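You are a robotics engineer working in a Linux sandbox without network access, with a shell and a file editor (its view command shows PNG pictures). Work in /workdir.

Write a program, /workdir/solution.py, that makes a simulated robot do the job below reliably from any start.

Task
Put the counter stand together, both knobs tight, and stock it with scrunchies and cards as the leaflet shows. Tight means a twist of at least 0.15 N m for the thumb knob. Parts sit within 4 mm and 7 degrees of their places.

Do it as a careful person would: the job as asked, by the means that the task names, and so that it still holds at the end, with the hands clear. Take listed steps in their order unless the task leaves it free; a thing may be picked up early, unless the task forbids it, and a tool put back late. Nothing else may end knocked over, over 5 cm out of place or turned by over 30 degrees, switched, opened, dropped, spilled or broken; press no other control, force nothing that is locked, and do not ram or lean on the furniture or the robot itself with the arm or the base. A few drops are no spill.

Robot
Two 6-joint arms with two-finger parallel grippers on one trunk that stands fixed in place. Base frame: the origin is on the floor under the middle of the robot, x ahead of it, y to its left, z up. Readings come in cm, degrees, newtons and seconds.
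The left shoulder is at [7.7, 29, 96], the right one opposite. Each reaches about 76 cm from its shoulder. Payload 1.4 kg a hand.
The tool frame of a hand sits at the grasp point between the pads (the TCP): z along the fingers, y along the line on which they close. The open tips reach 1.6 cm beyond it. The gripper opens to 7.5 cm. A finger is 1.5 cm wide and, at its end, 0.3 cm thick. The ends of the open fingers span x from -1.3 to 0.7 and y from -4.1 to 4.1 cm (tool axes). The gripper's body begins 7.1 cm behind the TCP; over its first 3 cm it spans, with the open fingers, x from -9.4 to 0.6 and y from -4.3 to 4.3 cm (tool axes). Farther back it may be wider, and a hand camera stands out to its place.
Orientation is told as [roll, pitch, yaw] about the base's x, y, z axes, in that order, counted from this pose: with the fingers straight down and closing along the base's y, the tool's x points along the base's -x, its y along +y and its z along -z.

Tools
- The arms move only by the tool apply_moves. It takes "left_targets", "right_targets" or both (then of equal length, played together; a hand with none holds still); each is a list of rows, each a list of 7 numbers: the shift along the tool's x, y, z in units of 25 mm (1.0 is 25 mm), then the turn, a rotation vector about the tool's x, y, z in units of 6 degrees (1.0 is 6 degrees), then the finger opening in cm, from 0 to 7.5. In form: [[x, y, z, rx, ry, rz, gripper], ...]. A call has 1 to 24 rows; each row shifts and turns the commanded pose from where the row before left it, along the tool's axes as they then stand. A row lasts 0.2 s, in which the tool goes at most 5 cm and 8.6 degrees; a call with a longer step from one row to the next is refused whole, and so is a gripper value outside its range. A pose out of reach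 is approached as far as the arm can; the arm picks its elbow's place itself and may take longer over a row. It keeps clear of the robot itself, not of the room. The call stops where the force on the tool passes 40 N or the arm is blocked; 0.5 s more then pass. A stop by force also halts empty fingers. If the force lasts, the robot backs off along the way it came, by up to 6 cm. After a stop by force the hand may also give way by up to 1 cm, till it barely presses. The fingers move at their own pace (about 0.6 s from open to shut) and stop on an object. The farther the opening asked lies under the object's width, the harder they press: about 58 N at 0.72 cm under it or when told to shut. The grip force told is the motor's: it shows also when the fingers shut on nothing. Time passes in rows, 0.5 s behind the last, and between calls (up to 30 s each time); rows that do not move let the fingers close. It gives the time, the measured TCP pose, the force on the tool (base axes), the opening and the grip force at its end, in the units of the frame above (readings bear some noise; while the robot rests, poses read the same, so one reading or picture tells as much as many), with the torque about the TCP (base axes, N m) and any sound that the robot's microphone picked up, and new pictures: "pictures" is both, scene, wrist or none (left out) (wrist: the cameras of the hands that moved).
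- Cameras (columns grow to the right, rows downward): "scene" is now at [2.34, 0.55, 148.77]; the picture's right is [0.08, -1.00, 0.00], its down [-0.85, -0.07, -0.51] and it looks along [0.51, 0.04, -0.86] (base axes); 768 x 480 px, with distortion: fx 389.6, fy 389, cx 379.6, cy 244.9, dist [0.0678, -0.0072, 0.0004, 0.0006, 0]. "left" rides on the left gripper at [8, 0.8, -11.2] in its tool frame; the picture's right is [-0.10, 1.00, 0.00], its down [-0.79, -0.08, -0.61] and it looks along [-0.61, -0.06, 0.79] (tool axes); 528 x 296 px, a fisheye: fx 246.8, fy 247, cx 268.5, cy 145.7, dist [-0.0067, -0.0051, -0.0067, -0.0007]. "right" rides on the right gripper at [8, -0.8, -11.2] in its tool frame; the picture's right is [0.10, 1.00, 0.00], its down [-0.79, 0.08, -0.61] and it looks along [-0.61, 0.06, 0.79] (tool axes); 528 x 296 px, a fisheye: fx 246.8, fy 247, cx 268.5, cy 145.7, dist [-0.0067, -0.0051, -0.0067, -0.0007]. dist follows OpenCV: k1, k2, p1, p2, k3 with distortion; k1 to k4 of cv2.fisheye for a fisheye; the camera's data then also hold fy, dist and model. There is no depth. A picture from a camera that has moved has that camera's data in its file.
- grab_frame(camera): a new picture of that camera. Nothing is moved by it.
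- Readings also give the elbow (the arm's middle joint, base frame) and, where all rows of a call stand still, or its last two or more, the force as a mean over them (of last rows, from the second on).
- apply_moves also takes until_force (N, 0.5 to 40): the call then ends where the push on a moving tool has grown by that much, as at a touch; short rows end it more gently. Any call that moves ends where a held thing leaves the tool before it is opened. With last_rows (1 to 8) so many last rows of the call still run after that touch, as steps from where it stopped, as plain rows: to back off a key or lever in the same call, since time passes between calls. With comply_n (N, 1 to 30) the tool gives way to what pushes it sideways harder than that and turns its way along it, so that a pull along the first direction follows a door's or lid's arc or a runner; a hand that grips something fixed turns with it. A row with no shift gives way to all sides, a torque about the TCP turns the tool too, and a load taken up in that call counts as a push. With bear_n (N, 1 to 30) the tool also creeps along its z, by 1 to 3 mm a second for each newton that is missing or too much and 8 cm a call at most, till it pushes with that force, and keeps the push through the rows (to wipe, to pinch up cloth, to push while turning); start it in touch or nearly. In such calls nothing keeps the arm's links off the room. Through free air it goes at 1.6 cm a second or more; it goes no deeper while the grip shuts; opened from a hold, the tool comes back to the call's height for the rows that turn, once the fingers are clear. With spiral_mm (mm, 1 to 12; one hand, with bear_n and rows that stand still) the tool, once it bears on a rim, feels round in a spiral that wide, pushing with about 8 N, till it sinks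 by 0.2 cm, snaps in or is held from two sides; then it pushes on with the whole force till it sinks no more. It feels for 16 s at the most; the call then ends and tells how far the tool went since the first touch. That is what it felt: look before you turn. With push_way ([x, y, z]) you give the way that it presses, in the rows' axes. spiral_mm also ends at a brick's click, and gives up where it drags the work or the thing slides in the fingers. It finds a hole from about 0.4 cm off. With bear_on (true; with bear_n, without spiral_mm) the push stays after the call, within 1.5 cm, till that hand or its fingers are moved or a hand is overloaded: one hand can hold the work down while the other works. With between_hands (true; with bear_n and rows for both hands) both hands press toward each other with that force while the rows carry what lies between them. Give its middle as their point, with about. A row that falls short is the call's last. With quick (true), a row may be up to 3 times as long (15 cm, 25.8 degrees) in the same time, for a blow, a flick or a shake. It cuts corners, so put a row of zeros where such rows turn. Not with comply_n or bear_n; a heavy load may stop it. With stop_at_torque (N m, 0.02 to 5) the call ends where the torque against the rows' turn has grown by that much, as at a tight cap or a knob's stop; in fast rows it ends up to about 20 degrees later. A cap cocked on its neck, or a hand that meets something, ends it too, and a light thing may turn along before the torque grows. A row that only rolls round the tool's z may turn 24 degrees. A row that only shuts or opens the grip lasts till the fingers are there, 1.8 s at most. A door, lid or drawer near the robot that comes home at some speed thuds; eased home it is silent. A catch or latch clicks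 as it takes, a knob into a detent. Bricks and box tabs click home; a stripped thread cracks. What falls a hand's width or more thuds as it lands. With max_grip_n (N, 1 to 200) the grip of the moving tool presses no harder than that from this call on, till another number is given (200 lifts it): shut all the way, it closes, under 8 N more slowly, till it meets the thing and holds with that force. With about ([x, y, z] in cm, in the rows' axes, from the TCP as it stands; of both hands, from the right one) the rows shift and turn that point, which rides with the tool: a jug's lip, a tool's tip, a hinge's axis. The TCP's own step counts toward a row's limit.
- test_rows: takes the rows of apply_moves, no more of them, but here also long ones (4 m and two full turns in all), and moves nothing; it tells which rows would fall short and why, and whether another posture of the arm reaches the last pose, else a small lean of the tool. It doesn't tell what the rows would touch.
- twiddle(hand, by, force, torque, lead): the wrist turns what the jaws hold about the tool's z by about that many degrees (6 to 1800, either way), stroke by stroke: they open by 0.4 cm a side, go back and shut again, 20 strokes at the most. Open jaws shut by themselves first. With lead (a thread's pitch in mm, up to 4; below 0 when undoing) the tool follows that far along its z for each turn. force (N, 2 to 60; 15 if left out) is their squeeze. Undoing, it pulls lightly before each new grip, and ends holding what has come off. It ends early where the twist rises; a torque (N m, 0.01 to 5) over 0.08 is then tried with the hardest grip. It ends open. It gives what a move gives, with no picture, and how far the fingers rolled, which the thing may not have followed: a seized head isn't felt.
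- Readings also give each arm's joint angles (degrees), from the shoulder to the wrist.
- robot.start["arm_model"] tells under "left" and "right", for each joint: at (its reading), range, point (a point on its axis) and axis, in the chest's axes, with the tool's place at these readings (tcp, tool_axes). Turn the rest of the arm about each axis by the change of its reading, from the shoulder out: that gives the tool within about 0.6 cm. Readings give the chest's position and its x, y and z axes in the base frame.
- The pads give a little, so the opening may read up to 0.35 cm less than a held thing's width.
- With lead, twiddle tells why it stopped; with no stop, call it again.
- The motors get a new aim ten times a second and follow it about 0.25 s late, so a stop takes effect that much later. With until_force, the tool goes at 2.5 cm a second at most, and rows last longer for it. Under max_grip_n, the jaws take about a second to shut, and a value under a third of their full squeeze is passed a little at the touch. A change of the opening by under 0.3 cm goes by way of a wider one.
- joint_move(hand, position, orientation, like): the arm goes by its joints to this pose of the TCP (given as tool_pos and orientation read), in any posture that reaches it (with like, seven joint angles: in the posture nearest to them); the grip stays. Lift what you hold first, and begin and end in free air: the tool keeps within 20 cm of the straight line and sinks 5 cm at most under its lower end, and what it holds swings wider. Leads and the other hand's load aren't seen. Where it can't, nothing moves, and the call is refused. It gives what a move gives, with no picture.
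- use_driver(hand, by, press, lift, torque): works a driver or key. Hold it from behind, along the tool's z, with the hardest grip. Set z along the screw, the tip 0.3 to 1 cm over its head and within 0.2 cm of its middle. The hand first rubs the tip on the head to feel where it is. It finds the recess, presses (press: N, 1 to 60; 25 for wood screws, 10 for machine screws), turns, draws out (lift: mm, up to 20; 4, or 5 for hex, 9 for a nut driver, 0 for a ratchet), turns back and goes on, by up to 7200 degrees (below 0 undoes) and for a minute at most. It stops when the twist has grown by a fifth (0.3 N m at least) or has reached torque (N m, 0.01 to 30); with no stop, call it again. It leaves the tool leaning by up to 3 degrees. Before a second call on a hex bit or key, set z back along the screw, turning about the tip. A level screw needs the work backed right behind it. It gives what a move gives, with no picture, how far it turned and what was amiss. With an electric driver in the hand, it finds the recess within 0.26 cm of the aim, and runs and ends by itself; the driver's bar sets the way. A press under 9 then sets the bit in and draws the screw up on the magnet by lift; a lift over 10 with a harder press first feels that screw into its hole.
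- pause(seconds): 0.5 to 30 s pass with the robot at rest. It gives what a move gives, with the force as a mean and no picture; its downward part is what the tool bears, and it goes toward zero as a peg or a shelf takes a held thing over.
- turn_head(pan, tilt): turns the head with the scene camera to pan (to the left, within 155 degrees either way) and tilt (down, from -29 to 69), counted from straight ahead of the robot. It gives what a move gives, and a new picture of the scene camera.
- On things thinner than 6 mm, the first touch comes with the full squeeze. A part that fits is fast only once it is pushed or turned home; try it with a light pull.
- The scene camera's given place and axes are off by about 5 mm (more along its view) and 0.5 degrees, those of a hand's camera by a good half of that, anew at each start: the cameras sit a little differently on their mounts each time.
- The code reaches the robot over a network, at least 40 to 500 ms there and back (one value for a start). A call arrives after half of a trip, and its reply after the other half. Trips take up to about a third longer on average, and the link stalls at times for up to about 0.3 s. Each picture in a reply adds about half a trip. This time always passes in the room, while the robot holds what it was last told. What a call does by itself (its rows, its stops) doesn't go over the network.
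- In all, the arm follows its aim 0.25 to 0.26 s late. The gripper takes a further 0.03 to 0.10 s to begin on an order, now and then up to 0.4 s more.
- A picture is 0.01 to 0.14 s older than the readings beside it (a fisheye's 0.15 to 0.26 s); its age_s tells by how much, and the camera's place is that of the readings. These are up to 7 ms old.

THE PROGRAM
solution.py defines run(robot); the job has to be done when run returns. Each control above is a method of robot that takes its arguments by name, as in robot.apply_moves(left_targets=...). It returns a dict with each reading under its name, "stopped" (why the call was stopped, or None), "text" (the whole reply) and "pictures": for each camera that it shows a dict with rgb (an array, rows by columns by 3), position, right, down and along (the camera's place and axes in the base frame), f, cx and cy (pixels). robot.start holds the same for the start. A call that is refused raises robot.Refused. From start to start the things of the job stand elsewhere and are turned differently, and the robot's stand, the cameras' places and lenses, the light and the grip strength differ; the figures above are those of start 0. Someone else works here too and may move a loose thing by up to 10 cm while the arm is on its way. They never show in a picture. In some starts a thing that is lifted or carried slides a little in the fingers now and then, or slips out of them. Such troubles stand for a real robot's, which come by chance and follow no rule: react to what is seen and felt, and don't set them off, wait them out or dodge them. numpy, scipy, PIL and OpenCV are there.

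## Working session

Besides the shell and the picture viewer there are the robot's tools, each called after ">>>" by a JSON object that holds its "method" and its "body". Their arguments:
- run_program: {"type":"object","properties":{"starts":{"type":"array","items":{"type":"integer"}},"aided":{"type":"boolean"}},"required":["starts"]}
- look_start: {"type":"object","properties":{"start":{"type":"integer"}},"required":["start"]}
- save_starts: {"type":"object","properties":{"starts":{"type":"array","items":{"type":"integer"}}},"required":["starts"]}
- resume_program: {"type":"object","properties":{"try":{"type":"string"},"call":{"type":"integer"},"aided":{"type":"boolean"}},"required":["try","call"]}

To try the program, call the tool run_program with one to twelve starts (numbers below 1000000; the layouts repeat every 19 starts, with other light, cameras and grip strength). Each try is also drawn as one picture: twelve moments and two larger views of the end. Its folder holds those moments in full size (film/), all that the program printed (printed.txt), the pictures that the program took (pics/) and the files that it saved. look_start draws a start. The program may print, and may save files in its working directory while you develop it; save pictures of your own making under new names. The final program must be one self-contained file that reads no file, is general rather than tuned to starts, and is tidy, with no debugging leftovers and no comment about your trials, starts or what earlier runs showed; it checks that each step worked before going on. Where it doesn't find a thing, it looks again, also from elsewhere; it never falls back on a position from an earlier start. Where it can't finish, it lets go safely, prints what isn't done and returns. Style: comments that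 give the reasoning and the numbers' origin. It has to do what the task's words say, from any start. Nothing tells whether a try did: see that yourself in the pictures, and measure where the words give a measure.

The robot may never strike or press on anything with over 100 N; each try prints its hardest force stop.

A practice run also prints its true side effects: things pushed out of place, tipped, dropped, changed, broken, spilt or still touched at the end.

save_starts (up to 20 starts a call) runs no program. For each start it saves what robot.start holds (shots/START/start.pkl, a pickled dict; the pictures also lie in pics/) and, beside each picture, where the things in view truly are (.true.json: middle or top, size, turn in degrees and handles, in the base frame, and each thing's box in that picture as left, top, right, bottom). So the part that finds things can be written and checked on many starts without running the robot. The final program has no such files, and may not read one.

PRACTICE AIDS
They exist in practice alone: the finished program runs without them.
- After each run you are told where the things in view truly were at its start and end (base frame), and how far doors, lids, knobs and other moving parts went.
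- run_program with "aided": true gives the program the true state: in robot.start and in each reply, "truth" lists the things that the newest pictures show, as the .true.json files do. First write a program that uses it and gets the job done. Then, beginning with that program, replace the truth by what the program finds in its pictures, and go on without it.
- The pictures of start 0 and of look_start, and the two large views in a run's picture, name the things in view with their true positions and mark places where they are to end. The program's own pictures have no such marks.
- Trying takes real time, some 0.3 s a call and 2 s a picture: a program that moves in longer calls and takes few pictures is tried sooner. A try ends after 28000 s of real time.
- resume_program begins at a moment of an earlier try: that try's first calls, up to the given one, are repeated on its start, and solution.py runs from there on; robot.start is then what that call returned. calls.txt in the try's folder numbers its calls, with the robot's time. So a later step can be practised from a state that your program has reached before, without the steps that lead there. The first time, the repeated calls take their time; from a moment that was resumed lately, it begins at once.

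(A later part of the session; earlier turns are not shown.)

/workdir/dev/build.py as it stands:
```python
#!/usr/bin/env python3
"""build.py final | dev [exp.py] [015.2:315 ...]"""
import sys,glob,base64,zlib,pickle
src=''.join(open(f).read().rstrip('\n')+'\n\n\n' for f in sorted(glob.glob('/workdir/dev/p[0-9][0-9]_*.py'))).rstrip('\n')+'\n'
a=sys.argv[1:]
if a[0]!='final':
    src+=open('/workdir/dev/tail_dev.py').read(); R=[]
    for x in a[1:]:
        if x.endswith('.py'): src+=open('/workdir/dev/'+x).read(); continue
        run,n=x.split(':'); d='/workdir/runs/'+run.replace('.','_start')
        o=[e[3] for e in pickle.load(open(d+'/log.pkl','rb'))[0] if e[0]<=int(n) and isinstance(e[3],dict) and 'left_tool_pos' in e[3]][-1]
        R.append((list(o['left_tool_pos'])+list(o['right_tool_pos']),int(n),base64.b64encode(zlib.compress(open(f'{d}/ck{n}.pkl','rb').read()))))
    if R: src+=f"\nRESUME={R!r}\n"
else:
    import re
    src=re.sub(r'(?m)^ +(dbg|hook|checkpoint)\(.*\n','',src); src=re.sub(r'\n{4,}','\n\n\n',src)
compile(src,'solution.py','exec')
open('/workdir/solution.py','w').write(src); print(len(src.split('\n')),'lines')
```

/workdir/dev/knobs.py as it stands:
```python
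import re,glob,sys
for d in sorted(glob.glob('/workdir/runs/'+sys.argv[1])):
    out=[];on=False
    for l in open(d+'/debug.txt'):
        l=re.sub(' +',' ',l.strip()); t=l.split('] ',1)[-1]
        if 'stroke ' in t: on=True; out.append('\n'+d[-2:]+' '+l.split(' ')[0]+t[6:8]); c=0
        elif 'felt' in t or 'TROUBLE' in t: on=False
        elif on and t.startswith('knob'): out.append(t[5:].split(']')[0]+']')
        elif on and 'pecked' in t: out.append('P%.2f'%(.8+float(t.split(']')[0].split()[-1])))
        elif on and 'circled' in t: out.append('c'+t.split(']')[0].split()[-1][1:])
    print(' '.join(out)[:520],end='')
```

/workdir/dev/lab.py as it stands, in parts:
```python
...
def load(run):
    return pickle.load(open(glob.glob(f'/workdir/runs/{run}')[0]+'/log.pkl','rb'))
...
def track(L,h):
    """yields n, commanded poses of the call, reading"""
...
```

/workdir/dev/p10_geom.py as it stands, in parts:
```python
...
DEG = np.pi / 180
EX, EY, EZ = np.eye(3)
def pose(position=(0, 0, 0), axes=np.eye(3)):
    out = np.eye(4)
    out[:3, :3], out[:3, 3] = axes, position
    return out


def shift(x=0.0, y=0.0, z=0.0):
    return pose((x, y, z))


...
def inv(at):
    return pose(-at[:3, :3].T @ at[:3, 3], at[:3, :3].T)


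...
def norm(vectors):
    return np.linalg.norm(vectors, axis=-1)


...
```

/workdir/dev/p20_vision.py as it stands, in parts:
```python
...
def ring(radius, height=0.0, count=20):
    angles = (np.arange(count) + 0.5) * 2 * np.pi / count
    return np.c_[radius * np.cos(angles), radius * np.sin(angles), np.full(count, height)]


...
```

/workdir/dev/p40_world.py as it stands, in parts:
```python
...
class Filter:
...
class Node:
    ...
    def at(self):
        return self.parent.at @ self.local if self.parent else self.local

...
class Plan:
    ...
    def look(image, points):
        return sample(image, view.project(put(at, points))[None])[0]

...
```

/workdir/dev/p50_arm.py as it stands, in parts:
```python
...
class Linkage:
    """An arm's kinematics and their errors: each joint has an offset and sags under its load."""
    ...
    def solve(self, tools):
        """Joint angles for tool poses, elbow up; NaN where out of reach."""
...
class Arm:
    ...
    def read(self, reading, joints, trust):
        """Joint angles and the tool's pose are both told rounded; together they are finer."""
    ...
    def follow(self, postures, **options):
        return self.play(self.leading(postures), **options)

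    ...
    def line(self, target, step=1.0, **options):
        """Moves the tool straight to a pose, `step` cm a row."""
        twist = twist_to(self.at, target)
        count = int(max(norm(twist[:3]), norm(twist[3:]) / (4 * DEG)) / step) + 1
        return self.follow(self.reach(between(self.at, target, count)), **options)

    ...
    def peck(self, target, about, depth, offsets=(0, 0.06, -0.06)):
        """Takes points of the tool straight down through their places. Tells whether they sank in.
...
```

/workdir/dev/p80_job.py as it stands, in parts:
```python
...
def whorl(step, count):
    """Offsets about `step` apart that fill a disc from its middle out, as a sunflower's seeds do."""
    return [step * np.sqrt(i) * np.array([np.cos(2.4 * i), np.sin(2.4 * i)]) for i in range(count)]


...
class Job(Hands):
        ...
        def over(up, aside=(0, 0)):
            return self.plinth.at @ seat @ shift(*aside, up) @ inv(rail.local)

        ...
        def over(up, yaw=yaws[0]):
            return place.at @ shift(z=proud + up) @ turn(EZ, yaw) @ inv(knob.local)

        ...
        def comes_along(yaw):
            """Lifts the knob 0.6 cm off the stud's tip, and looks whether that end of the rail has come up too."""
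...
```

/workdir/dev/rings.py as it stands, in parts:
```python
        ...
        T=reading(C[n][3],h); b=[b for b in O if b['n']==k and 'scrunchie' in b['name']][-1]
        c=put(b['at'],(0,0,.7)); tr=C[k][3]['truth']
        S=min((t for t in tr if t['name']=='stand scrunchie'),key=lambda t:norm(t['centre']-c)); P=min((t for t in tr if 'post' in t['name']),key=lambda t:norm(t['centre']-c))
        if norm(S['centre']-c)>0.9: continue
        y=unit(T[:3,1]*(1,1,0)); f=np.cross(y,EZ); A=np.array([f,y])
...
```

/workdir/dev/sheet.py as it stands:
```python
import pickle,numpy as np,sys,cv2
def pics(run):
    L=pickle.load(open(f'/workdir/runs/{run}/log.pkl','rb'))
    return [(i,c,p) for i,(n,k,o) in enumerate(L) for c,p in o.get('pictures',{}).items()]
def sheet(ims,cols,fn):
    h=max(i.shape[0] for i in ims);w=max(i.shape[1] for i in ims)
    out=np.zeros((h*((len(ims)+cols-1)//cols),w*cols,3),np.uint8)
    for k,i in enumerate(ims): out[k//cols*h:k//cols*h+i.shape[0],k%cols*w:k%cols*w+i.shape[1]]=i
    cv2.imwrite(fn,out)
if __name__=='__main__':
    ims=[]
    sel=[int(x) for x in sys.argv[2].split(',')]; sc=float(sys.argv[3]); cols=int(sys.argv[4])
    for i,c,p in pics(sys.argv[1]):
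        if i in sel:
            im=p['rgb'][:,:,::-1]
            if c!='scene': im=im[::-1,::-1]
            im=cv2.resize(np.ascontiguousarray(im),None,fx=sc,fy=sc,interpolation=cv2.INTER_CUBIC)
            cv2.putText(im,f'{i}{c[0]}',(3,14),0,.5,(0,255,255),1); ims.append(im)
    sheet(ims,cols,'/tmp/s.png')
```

```bash
cd /workdir/dev; awk -F'[][ ]' '$2>=584 && $2<=697' ../runs/045_start59/debug.txt | grep -E "rehearsed|pecked"; cat > t_peck.py <<'E'
from lab import *
L,O=load(sys.argv[1]); a,b=int(sys.argv[3]),int(sys.argv[4]); h=sys.argv[2]
lk=Linkage(Filter(),1 if h=='left' else -1)
for n,A,r,o in track(L,h):
    if a<=n<=b:
        q=lk.solve(r); c=lk.solve(A[-1]); c0=lk.solve(A[0])
        print(n,len(A),r[:3,3],'read',q/DEG,'cmd-read',(c-q)/DEG,'first',(c0-c)/DEG)
E
python3 t_peck.py 045_start59 right 588 650
```

```text
[592 1144s]   rehearsed [-0.05  0.06  0.01] -0.02 0.07
[593 1147s]   pecked 0 [-0.04  0.16  0.15]
[608 1179s]   rehearsed [-0.07  0.02  0.01] -0.05 0.05
[609 1181s]   rehearsed [-0.07  0.14 -0.  ] 0.0 0.16
[610 1184s]   pecked 0 [-0.1   0.15  0.15]
[627 1221s]   rehearsed [-0.11  0.03  0.15] -0.08 0.07
[628 1224s]   rehearsed [-0.1   0.08 -0.01] -0.05 0.11
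[629 1227s]   pecked 0 [0.03 0.18 0.13]
[646 1263s]   rehearsed [0.06 0.16 0.04] 0.13 0.12
[647 1265s]   rehearsed [-0.07  0.13 -0.05] -0.0 0.14
[648 1268s]   pecked 0 [-0.07  0.15  0.11]
[691 1360s]   rehearsed [-0.04  0.05  0.2 ] -0.01 0.06
[692 1363s]   pecked 0 [-0.02  0.09 -0.05]
588 19 [45.05 -9.49 95.7 ] read [ 27.29  38.56 -33.11  83.9   15.84 -95.42] cmd-read [-0.14 -0.96  0.3  -0.37  0.2  -0.31] first [  1.48  -4.1    0.98 -11.27 -15.29  94.1 ]
589 3 [45.07 -9.5  95.17] read [ 27.38  38.21 -31.32  82.33  15.55 -95.41] cmd-read [-0.01 -0.89  0.58 -0.58 -0.18  0.03] first [ 0.04  0.19 -0.98  0.89  0.7  -0.22]
591 7 [44.92 -9.29 95.48] read [ 27.67  38.22 -32.03  83.    15.64 -95.2 ] cmd-read [ 0.21 -0.73  0.36 -0.45  0.49  0.41] first [-0.85  1.91 -4.11  3.45 -1.19 -1.09]
592 8 [44.9  -9.23 94.79] read [ 27.76  38.12 -30.3   81.44  15.63 -95.14] cmd-read [ 0.12 -0.8   0.33 -0.36  0.5   0.35] first [ 0.    1.22 -3.94  3.38  0.    0.  ]
593 11 [44.9  -9.15 94.74] read [ 27.71  37.51 -29.16  80.36  15.99 -95.12] cmd-read [ 0.17 -0.31  0.79 -0.76  0.15  0.33] first [-0.    1.96 -5.55  4.85  0.    0.  ]
594 24 [44.45 -9.19 94.69] read [ 29.04  33.87 -23.    70.86 -15.24  66.86] cmd-read [ 0.27  1.8   0.14  0.57 -0.35  0.46] first [  -2.07    2.4    -5.9     9.11   31.29 -162.11]
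595 4 [44.4  -9.01 94.61] read [ 29.2   37.47 -28.81  81.05 -16.12  95.88] cmd-read [ 0.22  1.88 -0.05  0.39  0.08  0.47] first [ -0.07  -2.83   4.6   -7.59  -0.15 -21.79]
597 5 [44.5  -9.02 95.28] read [ 29.21  37.84 -30.95  82.76 -16.33  95.96] cmd-read [ 0.32  1.13 -1.26  0.89 -0.5   0.44] first [-0.58 -2.13  2.11 -1.59  1.02 -0.51]
599 24 [45.01 -9.65 95.03] read [ 27.32  34.09 -24.1   71.12  14.2  -66.19] cmd-read [-0.22  0.62 -0.44  0.26  0.53 -0.35] first [  2.43   3.64  -5.74  10.69 -31.56 162.96]
600 5 [45.16 -9.46 94.92] read [ 27.2   37.97 -30.33  81.23  15.98 -95.37] cmd-read [-0.12  0.68 -0.65  0.63  0.11 -0.36] first [-0.02 -3.03  4.94 -7.98 -0.65 21.91]
601 3 [45.15 -9.5  95.26] read [ 27.18  38.5  -32.    82.73  15.94 -95.3 ] cmd-read [ 0.02  0.32  0.   -0.08 -0.11  0.02] first [ 0.08 -0.16  0.49 -0.49  0.46 -0.23]
604 1 [45.15 -9.31 95.37] read [ 27.39  38.57 -32.36  82.84  15.96 -95.33] cmd-read [ 0.01 -0.04  0.13 -0.01  0.18  0.2 ] first [0. 0. 0. 0. 0. 0.]
605 7 [44.95 -9.31 95.23] read [ 27.48  38.51 -31.94  82.91  16.03 -95.45] cmd-read [ 0.22 -0.83 -0.07 -0.17  0.5   0.17] first [-0.85  1.92 -4.13  3.46 -1.19 -1.09]
606 7 [45.11 -9.23 95.59] read [ 27.41  38.5  -32.73  83.24  16.19 -95.77] cmd-read [ 0.26 -0.69  0.25 -0.19  0.39  0.31] first [-0.85  1.92 -4.13  3.46 -1.19 -1.09]
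607 7 [45.02 -9.28 95.27] read [ 27.39  38.81 -32.53  83.28  16.23 -95.65] cmd-read [ 0.31 -0.96  0.34 -0.31  0.28  0.29] first [-0.85  1.92 -4.13  3.46 -1.19 -1.09]
608 8 [44.99 -9.25 94.79] read [ 27.45  38.84 -31.49  82.4   16.21 -95.64] cmd-read [ 0.25 -1.17  1.04 -0.93  0.3   0.28] first [-0.    1.23 -3.96  3.38  0.   -0.  ]
609 8 [44.97 -9.13 94.78] read [ 27.59  38.56 -31.    81.86  16.24 -95.51] cmd-read [ 0.11 -0.79  0.4  -0.35  0.27  0.16] first [-0.    1.82 -3.96  3.39  0.    0.  ]
610 11 [44.94 -9.13 94.73] read [ 27.57  38.24 -30.35  81.37  16.36 -95.59] cmd-read [ 0.14 -0.63  1.37 -1.34  0.15  0.23] first [ 0.    1.98 -5.59  4.86 -0.    0.  ]
611 24 [44.59 -9.14 94.7 ] read [ 29.16  33.88 -23.    70.42 -15.59  66.27] cmd-read [ 0.26  1.98 -0.08  0.94 -0.31  0.78] first [  -2.38    2.57   -5.79    9.45   31.93 -162.4 ]
612 4 [44.48 -8.98 94.64] read [ 29.29  37.96 -29.69  81.55 -16.4   95.51] cmd-read [ 0.25  1.82  0.19  0.15 -0.02  0.62] first [ -0.06  -3.01   4.91  -7.85  -0.1  -21.81]
614 5 [44.66 -9.   95.19] read [ 29.38  38.91 -32.51  83.66 -16.97  95.45] cmd-read [ 0.44  0.5  -0.29  0.29 -0.73  0.86] first [-0.48 -1.64  1.98 -1.41  0.83 -1.02]
616 24 [45.17 -9.69 94.93] read [ 26.86  33.89 -23.51  70.42  15.09 -66.99] cmd-read [-0.15  0.67 -0.63  0.45  0.48 -0.28] first [  3.12   4.28  -6.75  11.5  -33.29 163.6 ]
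617 5 [45.34 -9.54 94.82] read [ 26.67  38.43 -30.84  81.57  16.81 -96.39] cmd-read [-0.01  0.62 -0.63  0.61  0.05 -0.23] first [-0.   -3.45  5.63 -8.62 -0.54 22.03]
618 3 [45.32 -9.57 95.18] read [ 26.65  38.45 -31.7   82.38  16.81 -96.31] cmd-read [ 0.06  0.74 -0.73  0.56  0.05  0.23] first [-0.11 -0.11  0.49 -0.46  0.26 -0.6 ]
621 1 [45.36 -9.4  95.31] read [ 26.86  38.57 -32.2   82.54  16.73 -96.25] cmd-read [-0.01 -0.03  0.2   0.04  0.27  0.13] first [0. 0. 0. 0. 0. 0.]
622 7 [45.02 -9.32 95.24] read [ 27.15  38.72 -32.3   83.19  16.74 -95.97] cmd-read [ 0.21 -1.16  0.61 -0.59  0.47  0.18] first [-0.85  1.91 -4.1   3.45 -1.19 -1.09]
623 7 [45.01 -9.36 95.25] read [ 27.09  38.43 -31.84  82.92  16.76 -96.28] cmd-read [ 0.24 -1.23  0.5  -0.63  0.47  0.42] first [-0.85  1.91 -4.1   3.45 -1.19 -1.09]
624 7 [45.11 -9.24 95.54] read [ 27.08  38.47 -32.55  83.14  17.   -95.96] cmd-read [ 0.25 -1.4   1.2  -0.94  0.28  0.24] first [-0.85  1.91 -4.1   3.45 -1.19 -1.09]
625 7 [44.98 -9.3  95.24] read [ 27.26  38.22 -31.47  82.52  16.57 -95.87] cmd-read [ 0.09 -1.26  0.57 -0.54  0.55  0.07] first [-0.85  1.91 -4.1   3.45 -1.19 -1.09]
626 7 [45.03 -9.32 95.35] read [ 27.11  37.96 -31.27  82.36  16.82 -96.33] cmd-read [ 0.15 -0.95  0.05 -0.16  0.45  0.42] first [-0.85  1.91 -4.1   3.45 -1.19 -1.09]
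627 8 [44.97 -9.29 94.93] read [ 27.15  37.9  -30.22  81.45  16.89 -95.92] cmd-read [ 0.1  -1.04  0.7  -0.74  0.38  0.01] first [ 0.    1.21 -3.93  3.37  0.    0.  ]
628 8 [44.98 -9.24 94.78] read [ 27.16  37.83 -29.76  80.96  17.   -95.88] cmd-read [ 0.09 -0.84  0.25 -0.4   0.27 -0.03] first [ 0.    1.8  -3.92  3.37  0.   -0.  ]
629 11 [45.09 -9.15 94.73] read [ 27.18  37.61 -29.27  80.19  17.05 -95.81] cmd-read [ 0.07 -0.66  1.18 -1.02  0.22 -0.1 ] first [ 0.    1.95 -5.54  4.84  0.   -0.  ]
630 24 [44.38 -9.26 94.69] read [ 29.46  32.9  -21.39  69.54 -16.37  66.46] cmd-read [ 0.21  2.03 -0.59  0.89 -0.29  0.67] first [  -3.07    2.69   -5.87    9.78   33.38 -163.04]
631 4 [44.43 -9.02 94.63] read [ 29.55  37.84 -29.46  81.5  -17.09  95.46] cmd-read [ 0.21  1.51  0.26 -0.03  0.11  0.85] first [ -0.03  -3.39   5.53  -8.37  -0.29 -21.89]
633 5 [44.69 -9.   95.4 ] read [ 29.55  38.   -31.45  82.73 -17.46  95.56] cmd-read [ 0.25  0.81 -0.87  0.77 -0.51  0.6 ] first [-0.71 -2.27  2.13 -1.37  1.24 -1.15]
635 24 [45.24 -9.71 95.25] read [ 26.68  33.38 -23.37  70.22  15.42 -67.18] cmd-read [-0.17  0.3   0.16 -0.15  0.33 -0.43] first [  3.29   4.55  -7.2   11.84 -33.73 163.78]
636 5 [45.25 -9.68 95.12] read [ 26.5   37.54 -30.04  81.3   16.97 -96.74] cmd-read [-0.07  0.74 -0.68  0.26  0.07 -0.26] first [ 0.02 -3.54  5.78 -8.76 -0.54 22.06]
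637 2 [45.39 -9.62 95.39] read [ 26.47  37.86 -31.17  81.94  17.   -96.81] cmd-read [ 0.    0.57 -0.48  0.35  0.23  0.15] first [0. 0. 0. 0. 0. 0.]
640 1 [45.34 -9.49 95.49] read [ 26.65  37.93 -31.52  82.19  17.   -96.72] cmd-read [ 0.03 -0.02  0.17 -0.19  0.18  0.19] first [0. 0. 0. 0. 0. 0.]
641 7 [45.03 -9.33 95.56] read [ 27.17  38.   -31.83  82.86  16.62 -96.37] cmd-read [ 0.12 -1.11  0.71 -0.8   0.49  0.48] first [-0.85  1.91 -4.1   3.45 -1.19 -1.09]
642 7 [45.01 -9.37 95.39] read [ 27.06  37.7  -30.93  82.13  16.83 -96.14] cmd-read [ 0.22 -0.69 -0.13 -0.23  0.28  0.46] first [-0.85  1.91 -4.1   3.45 -1.19 -1.09]
643 7 [45.12 -9.31 95.69] read [ 27.18  37.85 -31.87  82.58  16.54 -95.76] cmd-read [ 0.15 -0.52  0.2  -0.3   0.44  0.12] first [-0.85  1.91 -4.1   3.45 -1.19 -1.09]
644 7 [45.17 -9.33 95.49] read [ 27.13  38.3  -32.17  82.81  16.52 -96.1 ] cmd-read [ 0.17 -0.73  0.57 -0.46  0.56  0.21] first [-0.85  1.91 -4.1   3.45 -1.19 -1.09]
645 7 [44.98 -9.37 95.13] read [ 27.14  38.28 -31.33  82.55  16.66 -96.34] cmd-read [ 0.17 -0.86  0.1  -0.38  0.51  0.48] first [-0.85  1.91 -4.1   3.45 -1.19 -1.09]
646 8 [45.16 -9.16 94.87] read [ 27.26  38.27 -30.69  81.29  16.71 -95.75] cmd-read [ 0.06 -1.08  0.8  -0.49  0.43  0.08] first [-0.    1.22 -3.93  3.37  0.   -0.  ]
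647 8 [45.04 -9.19 94.78] read [ 27.3   37.99 -30.02  80.96  16.7  -95.63] cmd-read [ 0.01 -1.07  0.64 -0.41  0.44 -0.04] first [ 0.    0.67 -3.9   3.36  0.    0.  ]
648 11 [45.03 -9.18 94.74] read [ 27.22  37.38 -28.92  80.01  16.95 -95.67] cmd-read [ 0.1  -0.6   1.05 -0.84  0.19 -0.  ] first [-0.    1.94 -5.51  4.82 -0.   -0.  ]
649 24 [44.44 -9.2  94.68] read [ 29.42  33.56 -22.44  70.34 -16.2   66.55] cmd-read [ 0.37  1.84 -0.12  0.4  -0.53  0.87] first [  -3.13    3.62   -6.46    9.57   33.32 -163.08]
650 4 [44.51 -8.95 94.64] read [ 29.63  38.   -29.74  81.6  -17.21  96.01] cmd-read [ 0.22  1.85 -0.1   0.18  0.21  0.59] first [ -0.01  -3.41   5.57  -8.38  -0.35 -21.89]
```

```bash
cd /workdir/dev; cat > t_peck2.py <<'E'
from lab import *
import re
R=[];P=[]
for d in sorted(sum((glob.glob('/workdir/runs/'+p) for p in sys.argv[1:]),[])):
    run=d.split('/')[-1]; txt=open(d+'/debug.txt').read(); L,O=load(run)
    T={}
    for h in ('left','right'):
        lk=Linkage(Filter(),1 if h=='left' else -1)
        for n,A,r,o in track(L,h): T[n]=(lk.solve(r)/DEG,lk.solve(A[-1])/DEG,lk.solve(A[0])/DEG)
    cp=None;last=-9
    for m in re.finditer(r'\[(\d+) \d+s\] +(CHECKPOINT .*|rehearsed .*|pecked .*)',txt):
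        n,s=int(m.group(1)),m.group(2)
        if s.startswith('CHECK'): cp=s.split()[-1]; continue
        if n!=last+1: n0=n-1; k=0
        last=n; k+=1
        way=np.sign(T[n0][1]-T[n0][2])
        R.append([{'rail':0,'knob':1,'presented':2}[cp],s.startswith('pecked'),k,*((T[n][0]-T[n0][0])*way)[[0,4,5]],*((T[n][1]-T[n][0])*way)[[0,4,5]], abs(float(s.split()[-1])) if s.startswith('reh') else 0])
R=np.array(R)
for c in range(3):
  for p in (0,1):
    for k in (1,2,3,4):
        S=R[(R[:,0]==c)&(R[:,1]==p)&(R[:,2]==k)]
        if len(S): print(c,p,k,len(S),S[:,3:].mean(0),S[:,3:].std(0))
E
python3 t_peck2.py '040*' '045*'; python3 knobs.py '045*' | tail -40
```

```text
0 0 1 27 [0.04 0.11 0.09 0.17 0.17 0.25 0.04] [0.06 0.18 0.19 0.07 0.2  0.15 0.03]
0 0 2 15 [0.04 0.14 0.18 0.15 0.14 0.22 0.05] [0.07 0.16 0.22 0.07 0.15 0.15 0.04]
0 0 3 8 [0.06 0.25 0.28 0.12 0.05 0.2  0.04] [0.07 0.2  0.21 0.05 0.16 0.15 0.02]
0 1 2 12 [0.08 0.25 0.07 0.14 0.01 0.22 0.  ] [0.06 0.2  0.12 0.08 0.32 0.19 0.  ]
0 1 3 12 [0.05 0.16 0.05 0.14 0.07 0.21 0.  ] [0.06 0.34 0.14 0.06 0.34 0.14 0.  ]
0 1 4 12 [ 0.08  0.32  0.27  0.11 -0.07  0.14  0.  ] [0.08 0.23 0.21 0.08 0.2  0.12 0.  ]
1 0 1 57 [0.05 0.05 0.07 0.17 0.36 0.28 0.05] [0.07 0.1  0.15 0.08 0.14 0.14 0.04]
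1 0 2 30 [0.09 0.1  0.16 0.13 0.29 0.2  0.1 ] [0.09 0.11 0.2  0.06 0.12 0.14 0.05]
1 0 3 9 [0.1  0.1  0.12 0.12 0.27 0.23 0.1 ] [0.07 0.11 0.15 0.08 0.1  0.13 0.05]
1 1 2 27 [0.07 0.05 0.08 0.15 0.37 0.27 0.  ] [0.07 0.14 0.12 0.07 0.13 0.1  0.  ]
1 1 3 21 [0.11 0.18 0.22 0.11 0.22 0.14 0.  ] [0.1  0.15 0.19 0.04 0.11 0.13 0.  ]
1 1 4 9 [0.07 0.16 0.11 0.15 0.21 0.24 0.  ] [0.09 0.15 0.17 0.08 0.11 0.13 0.  ]
2 0 1 24 [0.04 0.04 0.03 0.18 0.29 0.26 0.04] [0.06 0.1  0.1  0.06 0.14 0.12 0.03]
2 0 2 12 [0.08 0.06 0.1  0.15 0.28 0.19 0.06] [0.08 0.09 0.19 0.06 0.11 0.14 0.05]
2 0 3 5 [0.14 0.13 0.17 0.16 0.3  0.19 0.09] [0.03 0.12 0.21 0.06 0.09 0.15 0.04]
2 1 2 12 [0.06 0.12 0.08 0.14 0.22 0.21 0.  ] [0.05 0.14 0.11 0.06 0.16 0.15 0.  ]
2 1 3 11 [0.04 0.13 0.07 0.14 0.17 0.15 0.  ] [0.09 0.14 0.15 0.06 0.12 0.13 0.  ]
2 1 4 8 [0.12 0.24 0.15 0.13 0.17 0.11 0.  ] [0.06 0.09 0.25 0.06 0.11 0.19 0.  ]

54 [415 l [ 0.05 -0.22 2.33] [ 0.21 -0.01 1.24] P0.75 [0.1 0.09 0.51] [0.15 0.2 0.64] 
54 [617 r [-0.11 0.16 2.42] [ 0.11 -0.22 1.56] P0.67 [ 0.04 -0.14 0.47] [ 0.06 -0.16 0.45]
55 [389 l [-0.16 -0.22 2.64] [0.14 0.03 1.63] P0.52 [ 0.1 -0.07 0.49] [0.17 0.04 0.61] 
55 [580 r [-0.03 0.06 2.26] [-0.09 0.18 1.52] P0.63 [-0.07 -0.11 0.45] [-0.09 -0.08 0.51]
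56 [383 l [-0.07 -0.16 2.36] [0.11 0.05 1.51] P0.56 [ 0.09 -0.03 0.46] [0.14 0.09 0.54] 
56 [577 r [-0.17 0.19 2.35] [-0.06 0.19 1.41] P0.57 [-0.13 -0.06 0.55] [-0.12 0.06 0.58]
57 [436 l [-0.68 -0.11 2.14] [-0.07 0.07 1.29] P1.00 [-0.3 0.01 0.99] [0.25 0.16 1.09] [ 0.25 -0.03 1.23] [ 0.23 -0.03 1.25] P0.92 [-0.4 -0.02 0.96] [ 0.33 -0.03 1.62] [0.33 0.02 1.37] [0.33 0.01 1.38] P0.93 [-0.39 0.07 0.99] [0.4 0.01 1.53] [0.36 0.07 1.22] [0.36 0.08 1.24] P0.99 [-0.24 0.22 0.94] [0.29 0.07 1.43] 
57 [522 l [ 0.2 -0.2 2.46] [ 0.07 -0.1 1.56] P0.88 [-0.07 0.06 0.66] [-0.08 0.15 0.7 ] 
57 [729 r [ 0.39 -0.02 2.38] [ 0.16 -0.1 1.41] P0.56 [-0.06 -0.2 0.41] [-0.06 -0.14 0.46]
58 [393 l [-0.16 -0.12 2.44] [0.01 0.03 1.19] P0.61 [ 0.2 -0.02 0.59] [0.22 0.05 0.66] 
58 [583 r [-0.29 -0.12 2.47] [-0.05 0.06 1.42] P0.59 [ 0.15 -0.03 0.42] [ 0.16 -0.17 0.4 ]
59 [390 l [ 0.01 -0.05 2.32] [0.04 0.14 1.37] P0.53 [ 0.12 -0.05 0.49] [0.15 0.03 0.53] 
59 [584 r [-0.33 0.1 2.23] [-0.12 0.19 1.44] P0.95 [-0.09 -0.13 0.96] [-0.02 -0.09 1.6 ] [-0.08 0.23 1.61] [-0.07 0.22 1.61] P0.95 [-0.18 -0.12 0.96] [ 0.01 -0.1 1.5 ] [0.07 0.17 1.52] [0.07 0.17 1.51] P0.93 [-0.26 -0.18 0.95] [ 0.07 -0.12 1.68] [0.14 0.13 1.66] [0.13 0.16 1.66] P0.91 [-0.16 -0.16 0.9 ] [ 0.12 -0.15 1.53] 
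59 [681 r [0.18 0.24 2.36] [-0.08 0.16 1.36] P0.75 [-0.1 0.07 0.55] [-0.13 -0.02 0.6 ]
60 [389 l [-0.09 -0.1 2.32] [0.28 0.35 1.5 ] P0.62 [ 0.09 -0.03 0.5 ] [0.18 0.15 0.65] 
60 [591 r [-0.07 0.01 2.41] [-0.09 -0.02 1.57] P0.57 [ 0.07 -0.02 0.54] [ 0.03 -0.13 0.56]
61 [370 l [-0.04 -0. 2.19] [-0.05 0.07 1.5 ] P0.70 [ 0.03 -0.11 0.41] [0.19 0.08 0.65] 
61 [565 r [0.12 0.15 2.46] [-0.22 -0.06 1.42] P0.56 [-0. -0.15 0.43] [-0.01 -0.15 0.42]
62 [364 l [ 0.04 -0.05 2.48] [0.12 0.06 1.44] P0.68 [-0.09 0.02 0.44] [-0.05 0.13 0.5 ] 
62 [554 r [ 0.11 -0.16 2.43] [ 0.12 -0.07 1.23] P0.51 [ 0.05 -0.11 0.48] [ 0.05 -0.11 0.53]
63 [360 l [0.02 0.05 2.47] [0.24 0.08 1.43] P0.73 [ 0.04 -0.02 0.52] [0.12 0.06 0.64] 
63 [556 r [0.04 0.03 2.27] [ 0.14 -0.04 1.29] P0.55 [ 0.11 -0.15 0.46] [ 0.08 -0.09 0.59]
64 [373 l [0.07 0.16 2.47] [0.05 0.14 1.6 ] P0.74 [0.06 0.01 0.51] [0.07 0.09 0.53] 
64 [568 r [ 0.21 -0.38 2.55] [-0.13 -0.06 1.55] P0.37 [ 0.06 -0.16 0.43] [ 0.04 -0.1 0.5 ]
65 [360 l [ 0.21 -0.02 2.63] [-0.06 0.13 1.41] P0.80 [ 0.1 -0.02 0.55] [0.23 0.12 0.75] 
65 [557 r [0.03 0.09 2.14] [-0.07 0.14 1.27] P0.61 [-0.05 0. 0.5 ] [-0.08 -0.11 0.55]
```

```bash
cd /workdir/dev; ./E <<'E'
sub("""        still, out, shifted = self.goal, np.array([np.cos(self.goal[0]), np.sin(self.goal[0]), 0]), target
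""","""        still, out, shifted = self.goal, np.array([np.cos(self.goal[0]), np.sin(self.goal[0]), 0]), target
        middle = np.array([0, 1, 1, 1, 0, 0])
        self.lead = self.lead * middle  # the others would creep on under their lead
""")
sub("self.follow(np.where([0, 1, 1, 1, 0, 0], postures, still))","self.follow(np.where(middle, postures, still))")
sub("""        for attempt in range(4):
            if not attempt or not comes_along(yaws[0]):
                look()
                arm.peck(over(0), knob.local[:3, 3], 0.5, (0,))""","""        for attempt, aside in enumerate(whorl(0.11, 5)):
            if not attempt or not comes_along(yaws[0]):
                look()
                arm.peck(shift(*aside) @ over(0), knob.local[:3, 3], 0.5, (0,))""")
sub("""        arm.line(shift(z=0.2) @ self.plinth.at @ seat @ inv(ring.local), 0.5)
""","""        slant = arm.at[:3, 2] * (1, 1, 0)  # from slanting fingers it settles a millimetre or two ahead
        arm.line(pose(0.1 * EZ - 0.6 * norm(slant) * slant) @ self.plinth.at @ seat @ inv(ring.local), 0.5)
""")
E
./build.py dev; python3 rings.py '040*'
```

```text
2483 lines
26
left layer tilt | true f,s | est f,s,z | width | own axes | left-est
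all 26 [32.38  0.15 -0.02 -0.01  0.02  0.28  5.69  0.07 -0.02  0.2  -0.25] sd [0.15 0.09 0.07 0.08 0.12]
left 26 [32.38  0.15 -0.02 -0.01  0.02  0.28  5.69  0.07 -0.02  0.2  -0.25] sd [0.15 0.09 0.07 0.08 0.12]
layer0 10 [27.8   0.1  -0.01  0.    0.02  0.3   5.67  0.08 -0.04  0.26 -0.24] sd [0.2  0.11 0.08 0.08 0.15]
layer1 10 [33.87  0.21 -0.04 -0.02  0.01  0.28  5.69  0.06  0.01  0.16 -0.27] sd [0.1  0.06 0.05 0.08 0.1 ]
layer2 6 [37.54  0.15 -0.02 -0.03  0.03  0.24  5.75  0.05 -0.02  0.15 -0.24] sd [0.06 0.1  0.06 0.08 0.08]
tilt10 4 [18.24 -0.   -0.07 -0.01 -0.03  0.19  5.7   0.1  -0.06  0.39 -0.08] sd [0.1  0.07 0.02 0.04 0.06]
tilt20 7 [25.43  0.09 -0.03 -0.02  0.01  0.27  5.73  0.01 -0.15  0.   -0.49] sd [0.16 0.1  0.07 0.06 0.13]
tilt30 7 [36.19  0.25 -0.03  0.    0.03  0.27  5.7   0.08  0.11  0.38 -0.37] sd [0.12 0.09 0.09 0.08 0.12]
tilt40 8 [42.21  0.2   0.01 -0.02  0.03  0.32  5.66  0.09  0.01  0.1  -0.02] sd [0.1  0.1  0.05 0.1  0.11]
true-est [ 0.17 -0.04] [0.14 0.09]
[0.2  0.36 0.38 0.45] [0.13 0.27 0.32 0.38]
```

```bash
cd /workdir/dev; python3 - <<'E'
from lab import *
L,O=load('040_start44')
last=[e for e in L if isinstance(e[3],dict) and 'truth' in e[3] and 'scene' in e[3].get('pictures',{})][-1][3]['truth']
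for t in last: print(t['name'],t['centre'],t['yaw'],t.get('size'))
E
grep -E "down|left \[" ../runs/040_start44/debug.txt
```

```text
stand plinth [39.1, 4.6, 75.3] -89.0 [42.0, 11.0, 2.6]
stand upright [42.1, -6.9, 83.4] -2.0 [1.6, 1.6, 17.2]
scrunchie post [37.5, -13.0, 79.2] -133.0 [1.6, 1.6, 8.8]
stand upright [41.8, 16.1, 83.4] -2.0 [1.6, 1.6, 17.2]
scrunchie post [37.1, 22.1, 79.2] -80.0 [1.6, 1.6, 8.8]
hook rail [39.2, 4.6, 90.9] -90.0 [26.2, 7.8, 2.7]
header card [42.1, 4.6, 94.2] -90.0 [14.0, 0.2, 6.0]
hang card [37.7, 12.5, 87.9] -89.0 [4.4, 0.8, 8.5]
hang card [38.0, 7.2, 87.9] -90.0 [4.4, 0.8, 8.5]
hang card [38.0, 2.1, 87.9] -90.0 [4.4, 0.8, 8.5]
hang card [38.1, -3.2, 87.9] -90.0 [4.4, 0.8, 8.5]
stand scrunchie [37.0, 22.2, 77.3] 159.0 [5.9, 5.6, 1.4]
stand scrunchie [37.2, 22.0, 78.7] 66.0 [5.9, 5.6, 1.4]
stand scrunchie [37.2, 22.0, 80.1] 30.0 [5.9, 5.6, 1.4]
stand scrunchie [37.7, -13.0, 77.3] 92.0 [5.9, 5.6, 1.4]
stand scrunchie [37.6, -13.1, 78.7] 141.0 [5.9, 5.6, 1.4]
[233 498s] down [-0.12  0.    0.23 -0.14  0.27  0.05] 5.73
[236 501s] left [-0.12 -0.02  0.03  0.32 -0.74 -0.  ]
[253 544s] down [ 0.07  0.15  0.58  0.24 -0.46  0.35] 5.83
[256 548s] left [-0.01  0.11  0.03  0.34 -0.26  0.  ]
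[271 583s] down [-0.03 -0.06  0.21 -0.28  0.07  0.01] 5.6
[274 586s] left [-0.03 -0.02  0.03 -0.39 -0.    0.  ]
[290 622s] down [ 0.03 -0.04  0.39  0.06  0.24  0.17] 5.78
[293 626s] left [-0.05 -0.07  0.06 -0.28 -0.36 -0.  ]
[309 662s] down [ 0.02 -0.04  0.2  -0.16  0.39 -0.01] 5.79
[312 665s] left [ 0.06 -0.02  0.07  0.32 -0.71 -0.  ]
[326 698s] down [ 0.14 -0.08  0.49 -0.28 -0.13  0.25] 5.7
[329 701s] left [ 0.09 -0.02  0.09  0.36 -0.98  0.  ]
```

```bash
cd /workdir/dev; sed -i "s/tr=C\[k\]\[3\]\['truth'\]/tr=last/" rings.py; python3 rings.py '040*'
```

```text
26
left layer tilt | true f,s | est f,s,z | width | own axes | left-est
all 26 [32.38  0.16 -0.01 -0.01  0.02  0.28  5.69  0.06 -0.02  0.25 -0.31] sd [0.14 0.09 0.07 0.08 0.12]
left 26 [32.38  0.16 -0.01 -0.01  0.02  0.28  5.69  0.06 -0.02  0.25 -0.31] sd [0.14 0.09 0.07 0.08 0.12]
layer0 10 [27.8   0.09  0.    0.    0.02  0.3   5.67  0.06 -0.05  0.31 -0.28] sd [0.18 0.1  0.08 0.08 0.15]
layer1 10 [33.87  0.23 -0.03 -0.02  0.01  0.28  5.69  0.06  0.01  0.21 -0.34] sd [0.09 0.08 0.05 0.08 0.1 ]
layer2 6 [37.54  0.17 -0.01 -0.03  0.03  0.24  5.75  0.07 -0.02  0.2  -0.29] sd [0.09 0.1  0.06 0.08 0.08]
tilt10 4 [18.24 -0.02 -0.05 -0.01 -0.03  0.19  5.7   0.09 -0.08  0.47 -0.11] sd [0.11 0.06 0.02 0.04 0.06]
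tilt20 7 [25.43  0.12 -0.01 -0.02  0.01  0.27  5.73  0.01 -0.17  0.   -0.49] sd [0.13 0.1  0.07 0.06 0.13]
tilt30 7 [36.19  0.23 -0.04  0.    0.03  0.27  5.7   0.06  0.11  0.42 -0.42] sd [0.1  0.08 0.09 0.08 0.12]
tilt40 8 [42.21  0.22  0.02 -0.02  0.03  0.32  5.66  0.09  0.02  0.19 -0.15] sd [0.11 0.1  0.05 0.1  0.11]
true-est [ 0.17 -0.03] [0.15 0.09]
[0.2  0.36 0.36 0.36] [0.19 0.24 0.3  0.3 ]
```

```bash
cd /workdir/dev; python3 - <<'E'
s=open('rings.py').read()
s=s.replace("key=lambda t:norm(t['centre']-c)); P=","key=lambda t:norm((t['centre']-c)*(.1,.1,1))); P=").replace("if norm(S['centre']-c)>0.9: continue","if norm(S['centre']-c)>3 or abs(S['centre'][2]-c[2])>.6: continue")
open('rings.py','w').write(s)
E
python3 rings.py '040*'
```

```text
60
left layer tilt | true f,s | est f,s,z | width | own axes | left-est
all 60 [36.    0.21 -0.01 -0.01  0.01  0.28  5.68  0.02  0.04 -0.21 -0.43] sd [0.14 0.09 0.1  0.09 0.13]
left 60 [36.    0.21 -0.01 -0.01  0.01  0.28  5.68  0.02  0.04 -0.21 -0.43] sd [0.14 0.09 0.1  0.09 0.13]
layer0 24 [34.92  0.18 -0.01 -0.03  0.02  0.28  5.66  0.03  0.07 -0.23 -0.39] sd [0.15 0.09 0.1  0.09 0.14]
layer1 24 [34.93  0.27  0.01  0.01  0.02  0.29  5.68 -0.01  0.07 -0.21 -0.43] sd [0.1  0.09 0.12 0.08 0.13]
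layer2 12 [40.28  0.15 -0.05 -0.02 -0.01  0.26  5.73  0.04 -0.08 -0.17 -0.54] sd [0.1  0.1  0.08 0.09 0.11]
tilt10 5 [17.88  0.05 -0.06  0.03 -0.03  0.19  5.67 -0.   -0.05  0.69 -0.1 ] sd [0.18 0.05 0.08 0.04 0.05]
tilt20 11 [24.43  0.14  0.01  0.    0.02  0.31  5.7  -0.01 -0.08 -0.3  -0.38] sd [0.13 0.09 0.15 0.09 0.16]
tilt30 15 [36.29  0.26 -0.05 -0.03 -0.01  0.23  5.67  0.04  0.12 -0.   -0.48] sd [0.09 0.09 0.08 0.09 0.1 ]
tilt40 29 [43.36  0.24  0.01 -0.02  0.03  0.31  5.68  0.02  0.06 -0.44 -0.48] sd [0.12 0.09 0.09 0.08 0.12]
true-est [ 0.22 -0.02] [0.15 0.09]
[0.22 0.36 0.41 0.41] [0.15 0.23 0.31 0.35]
```

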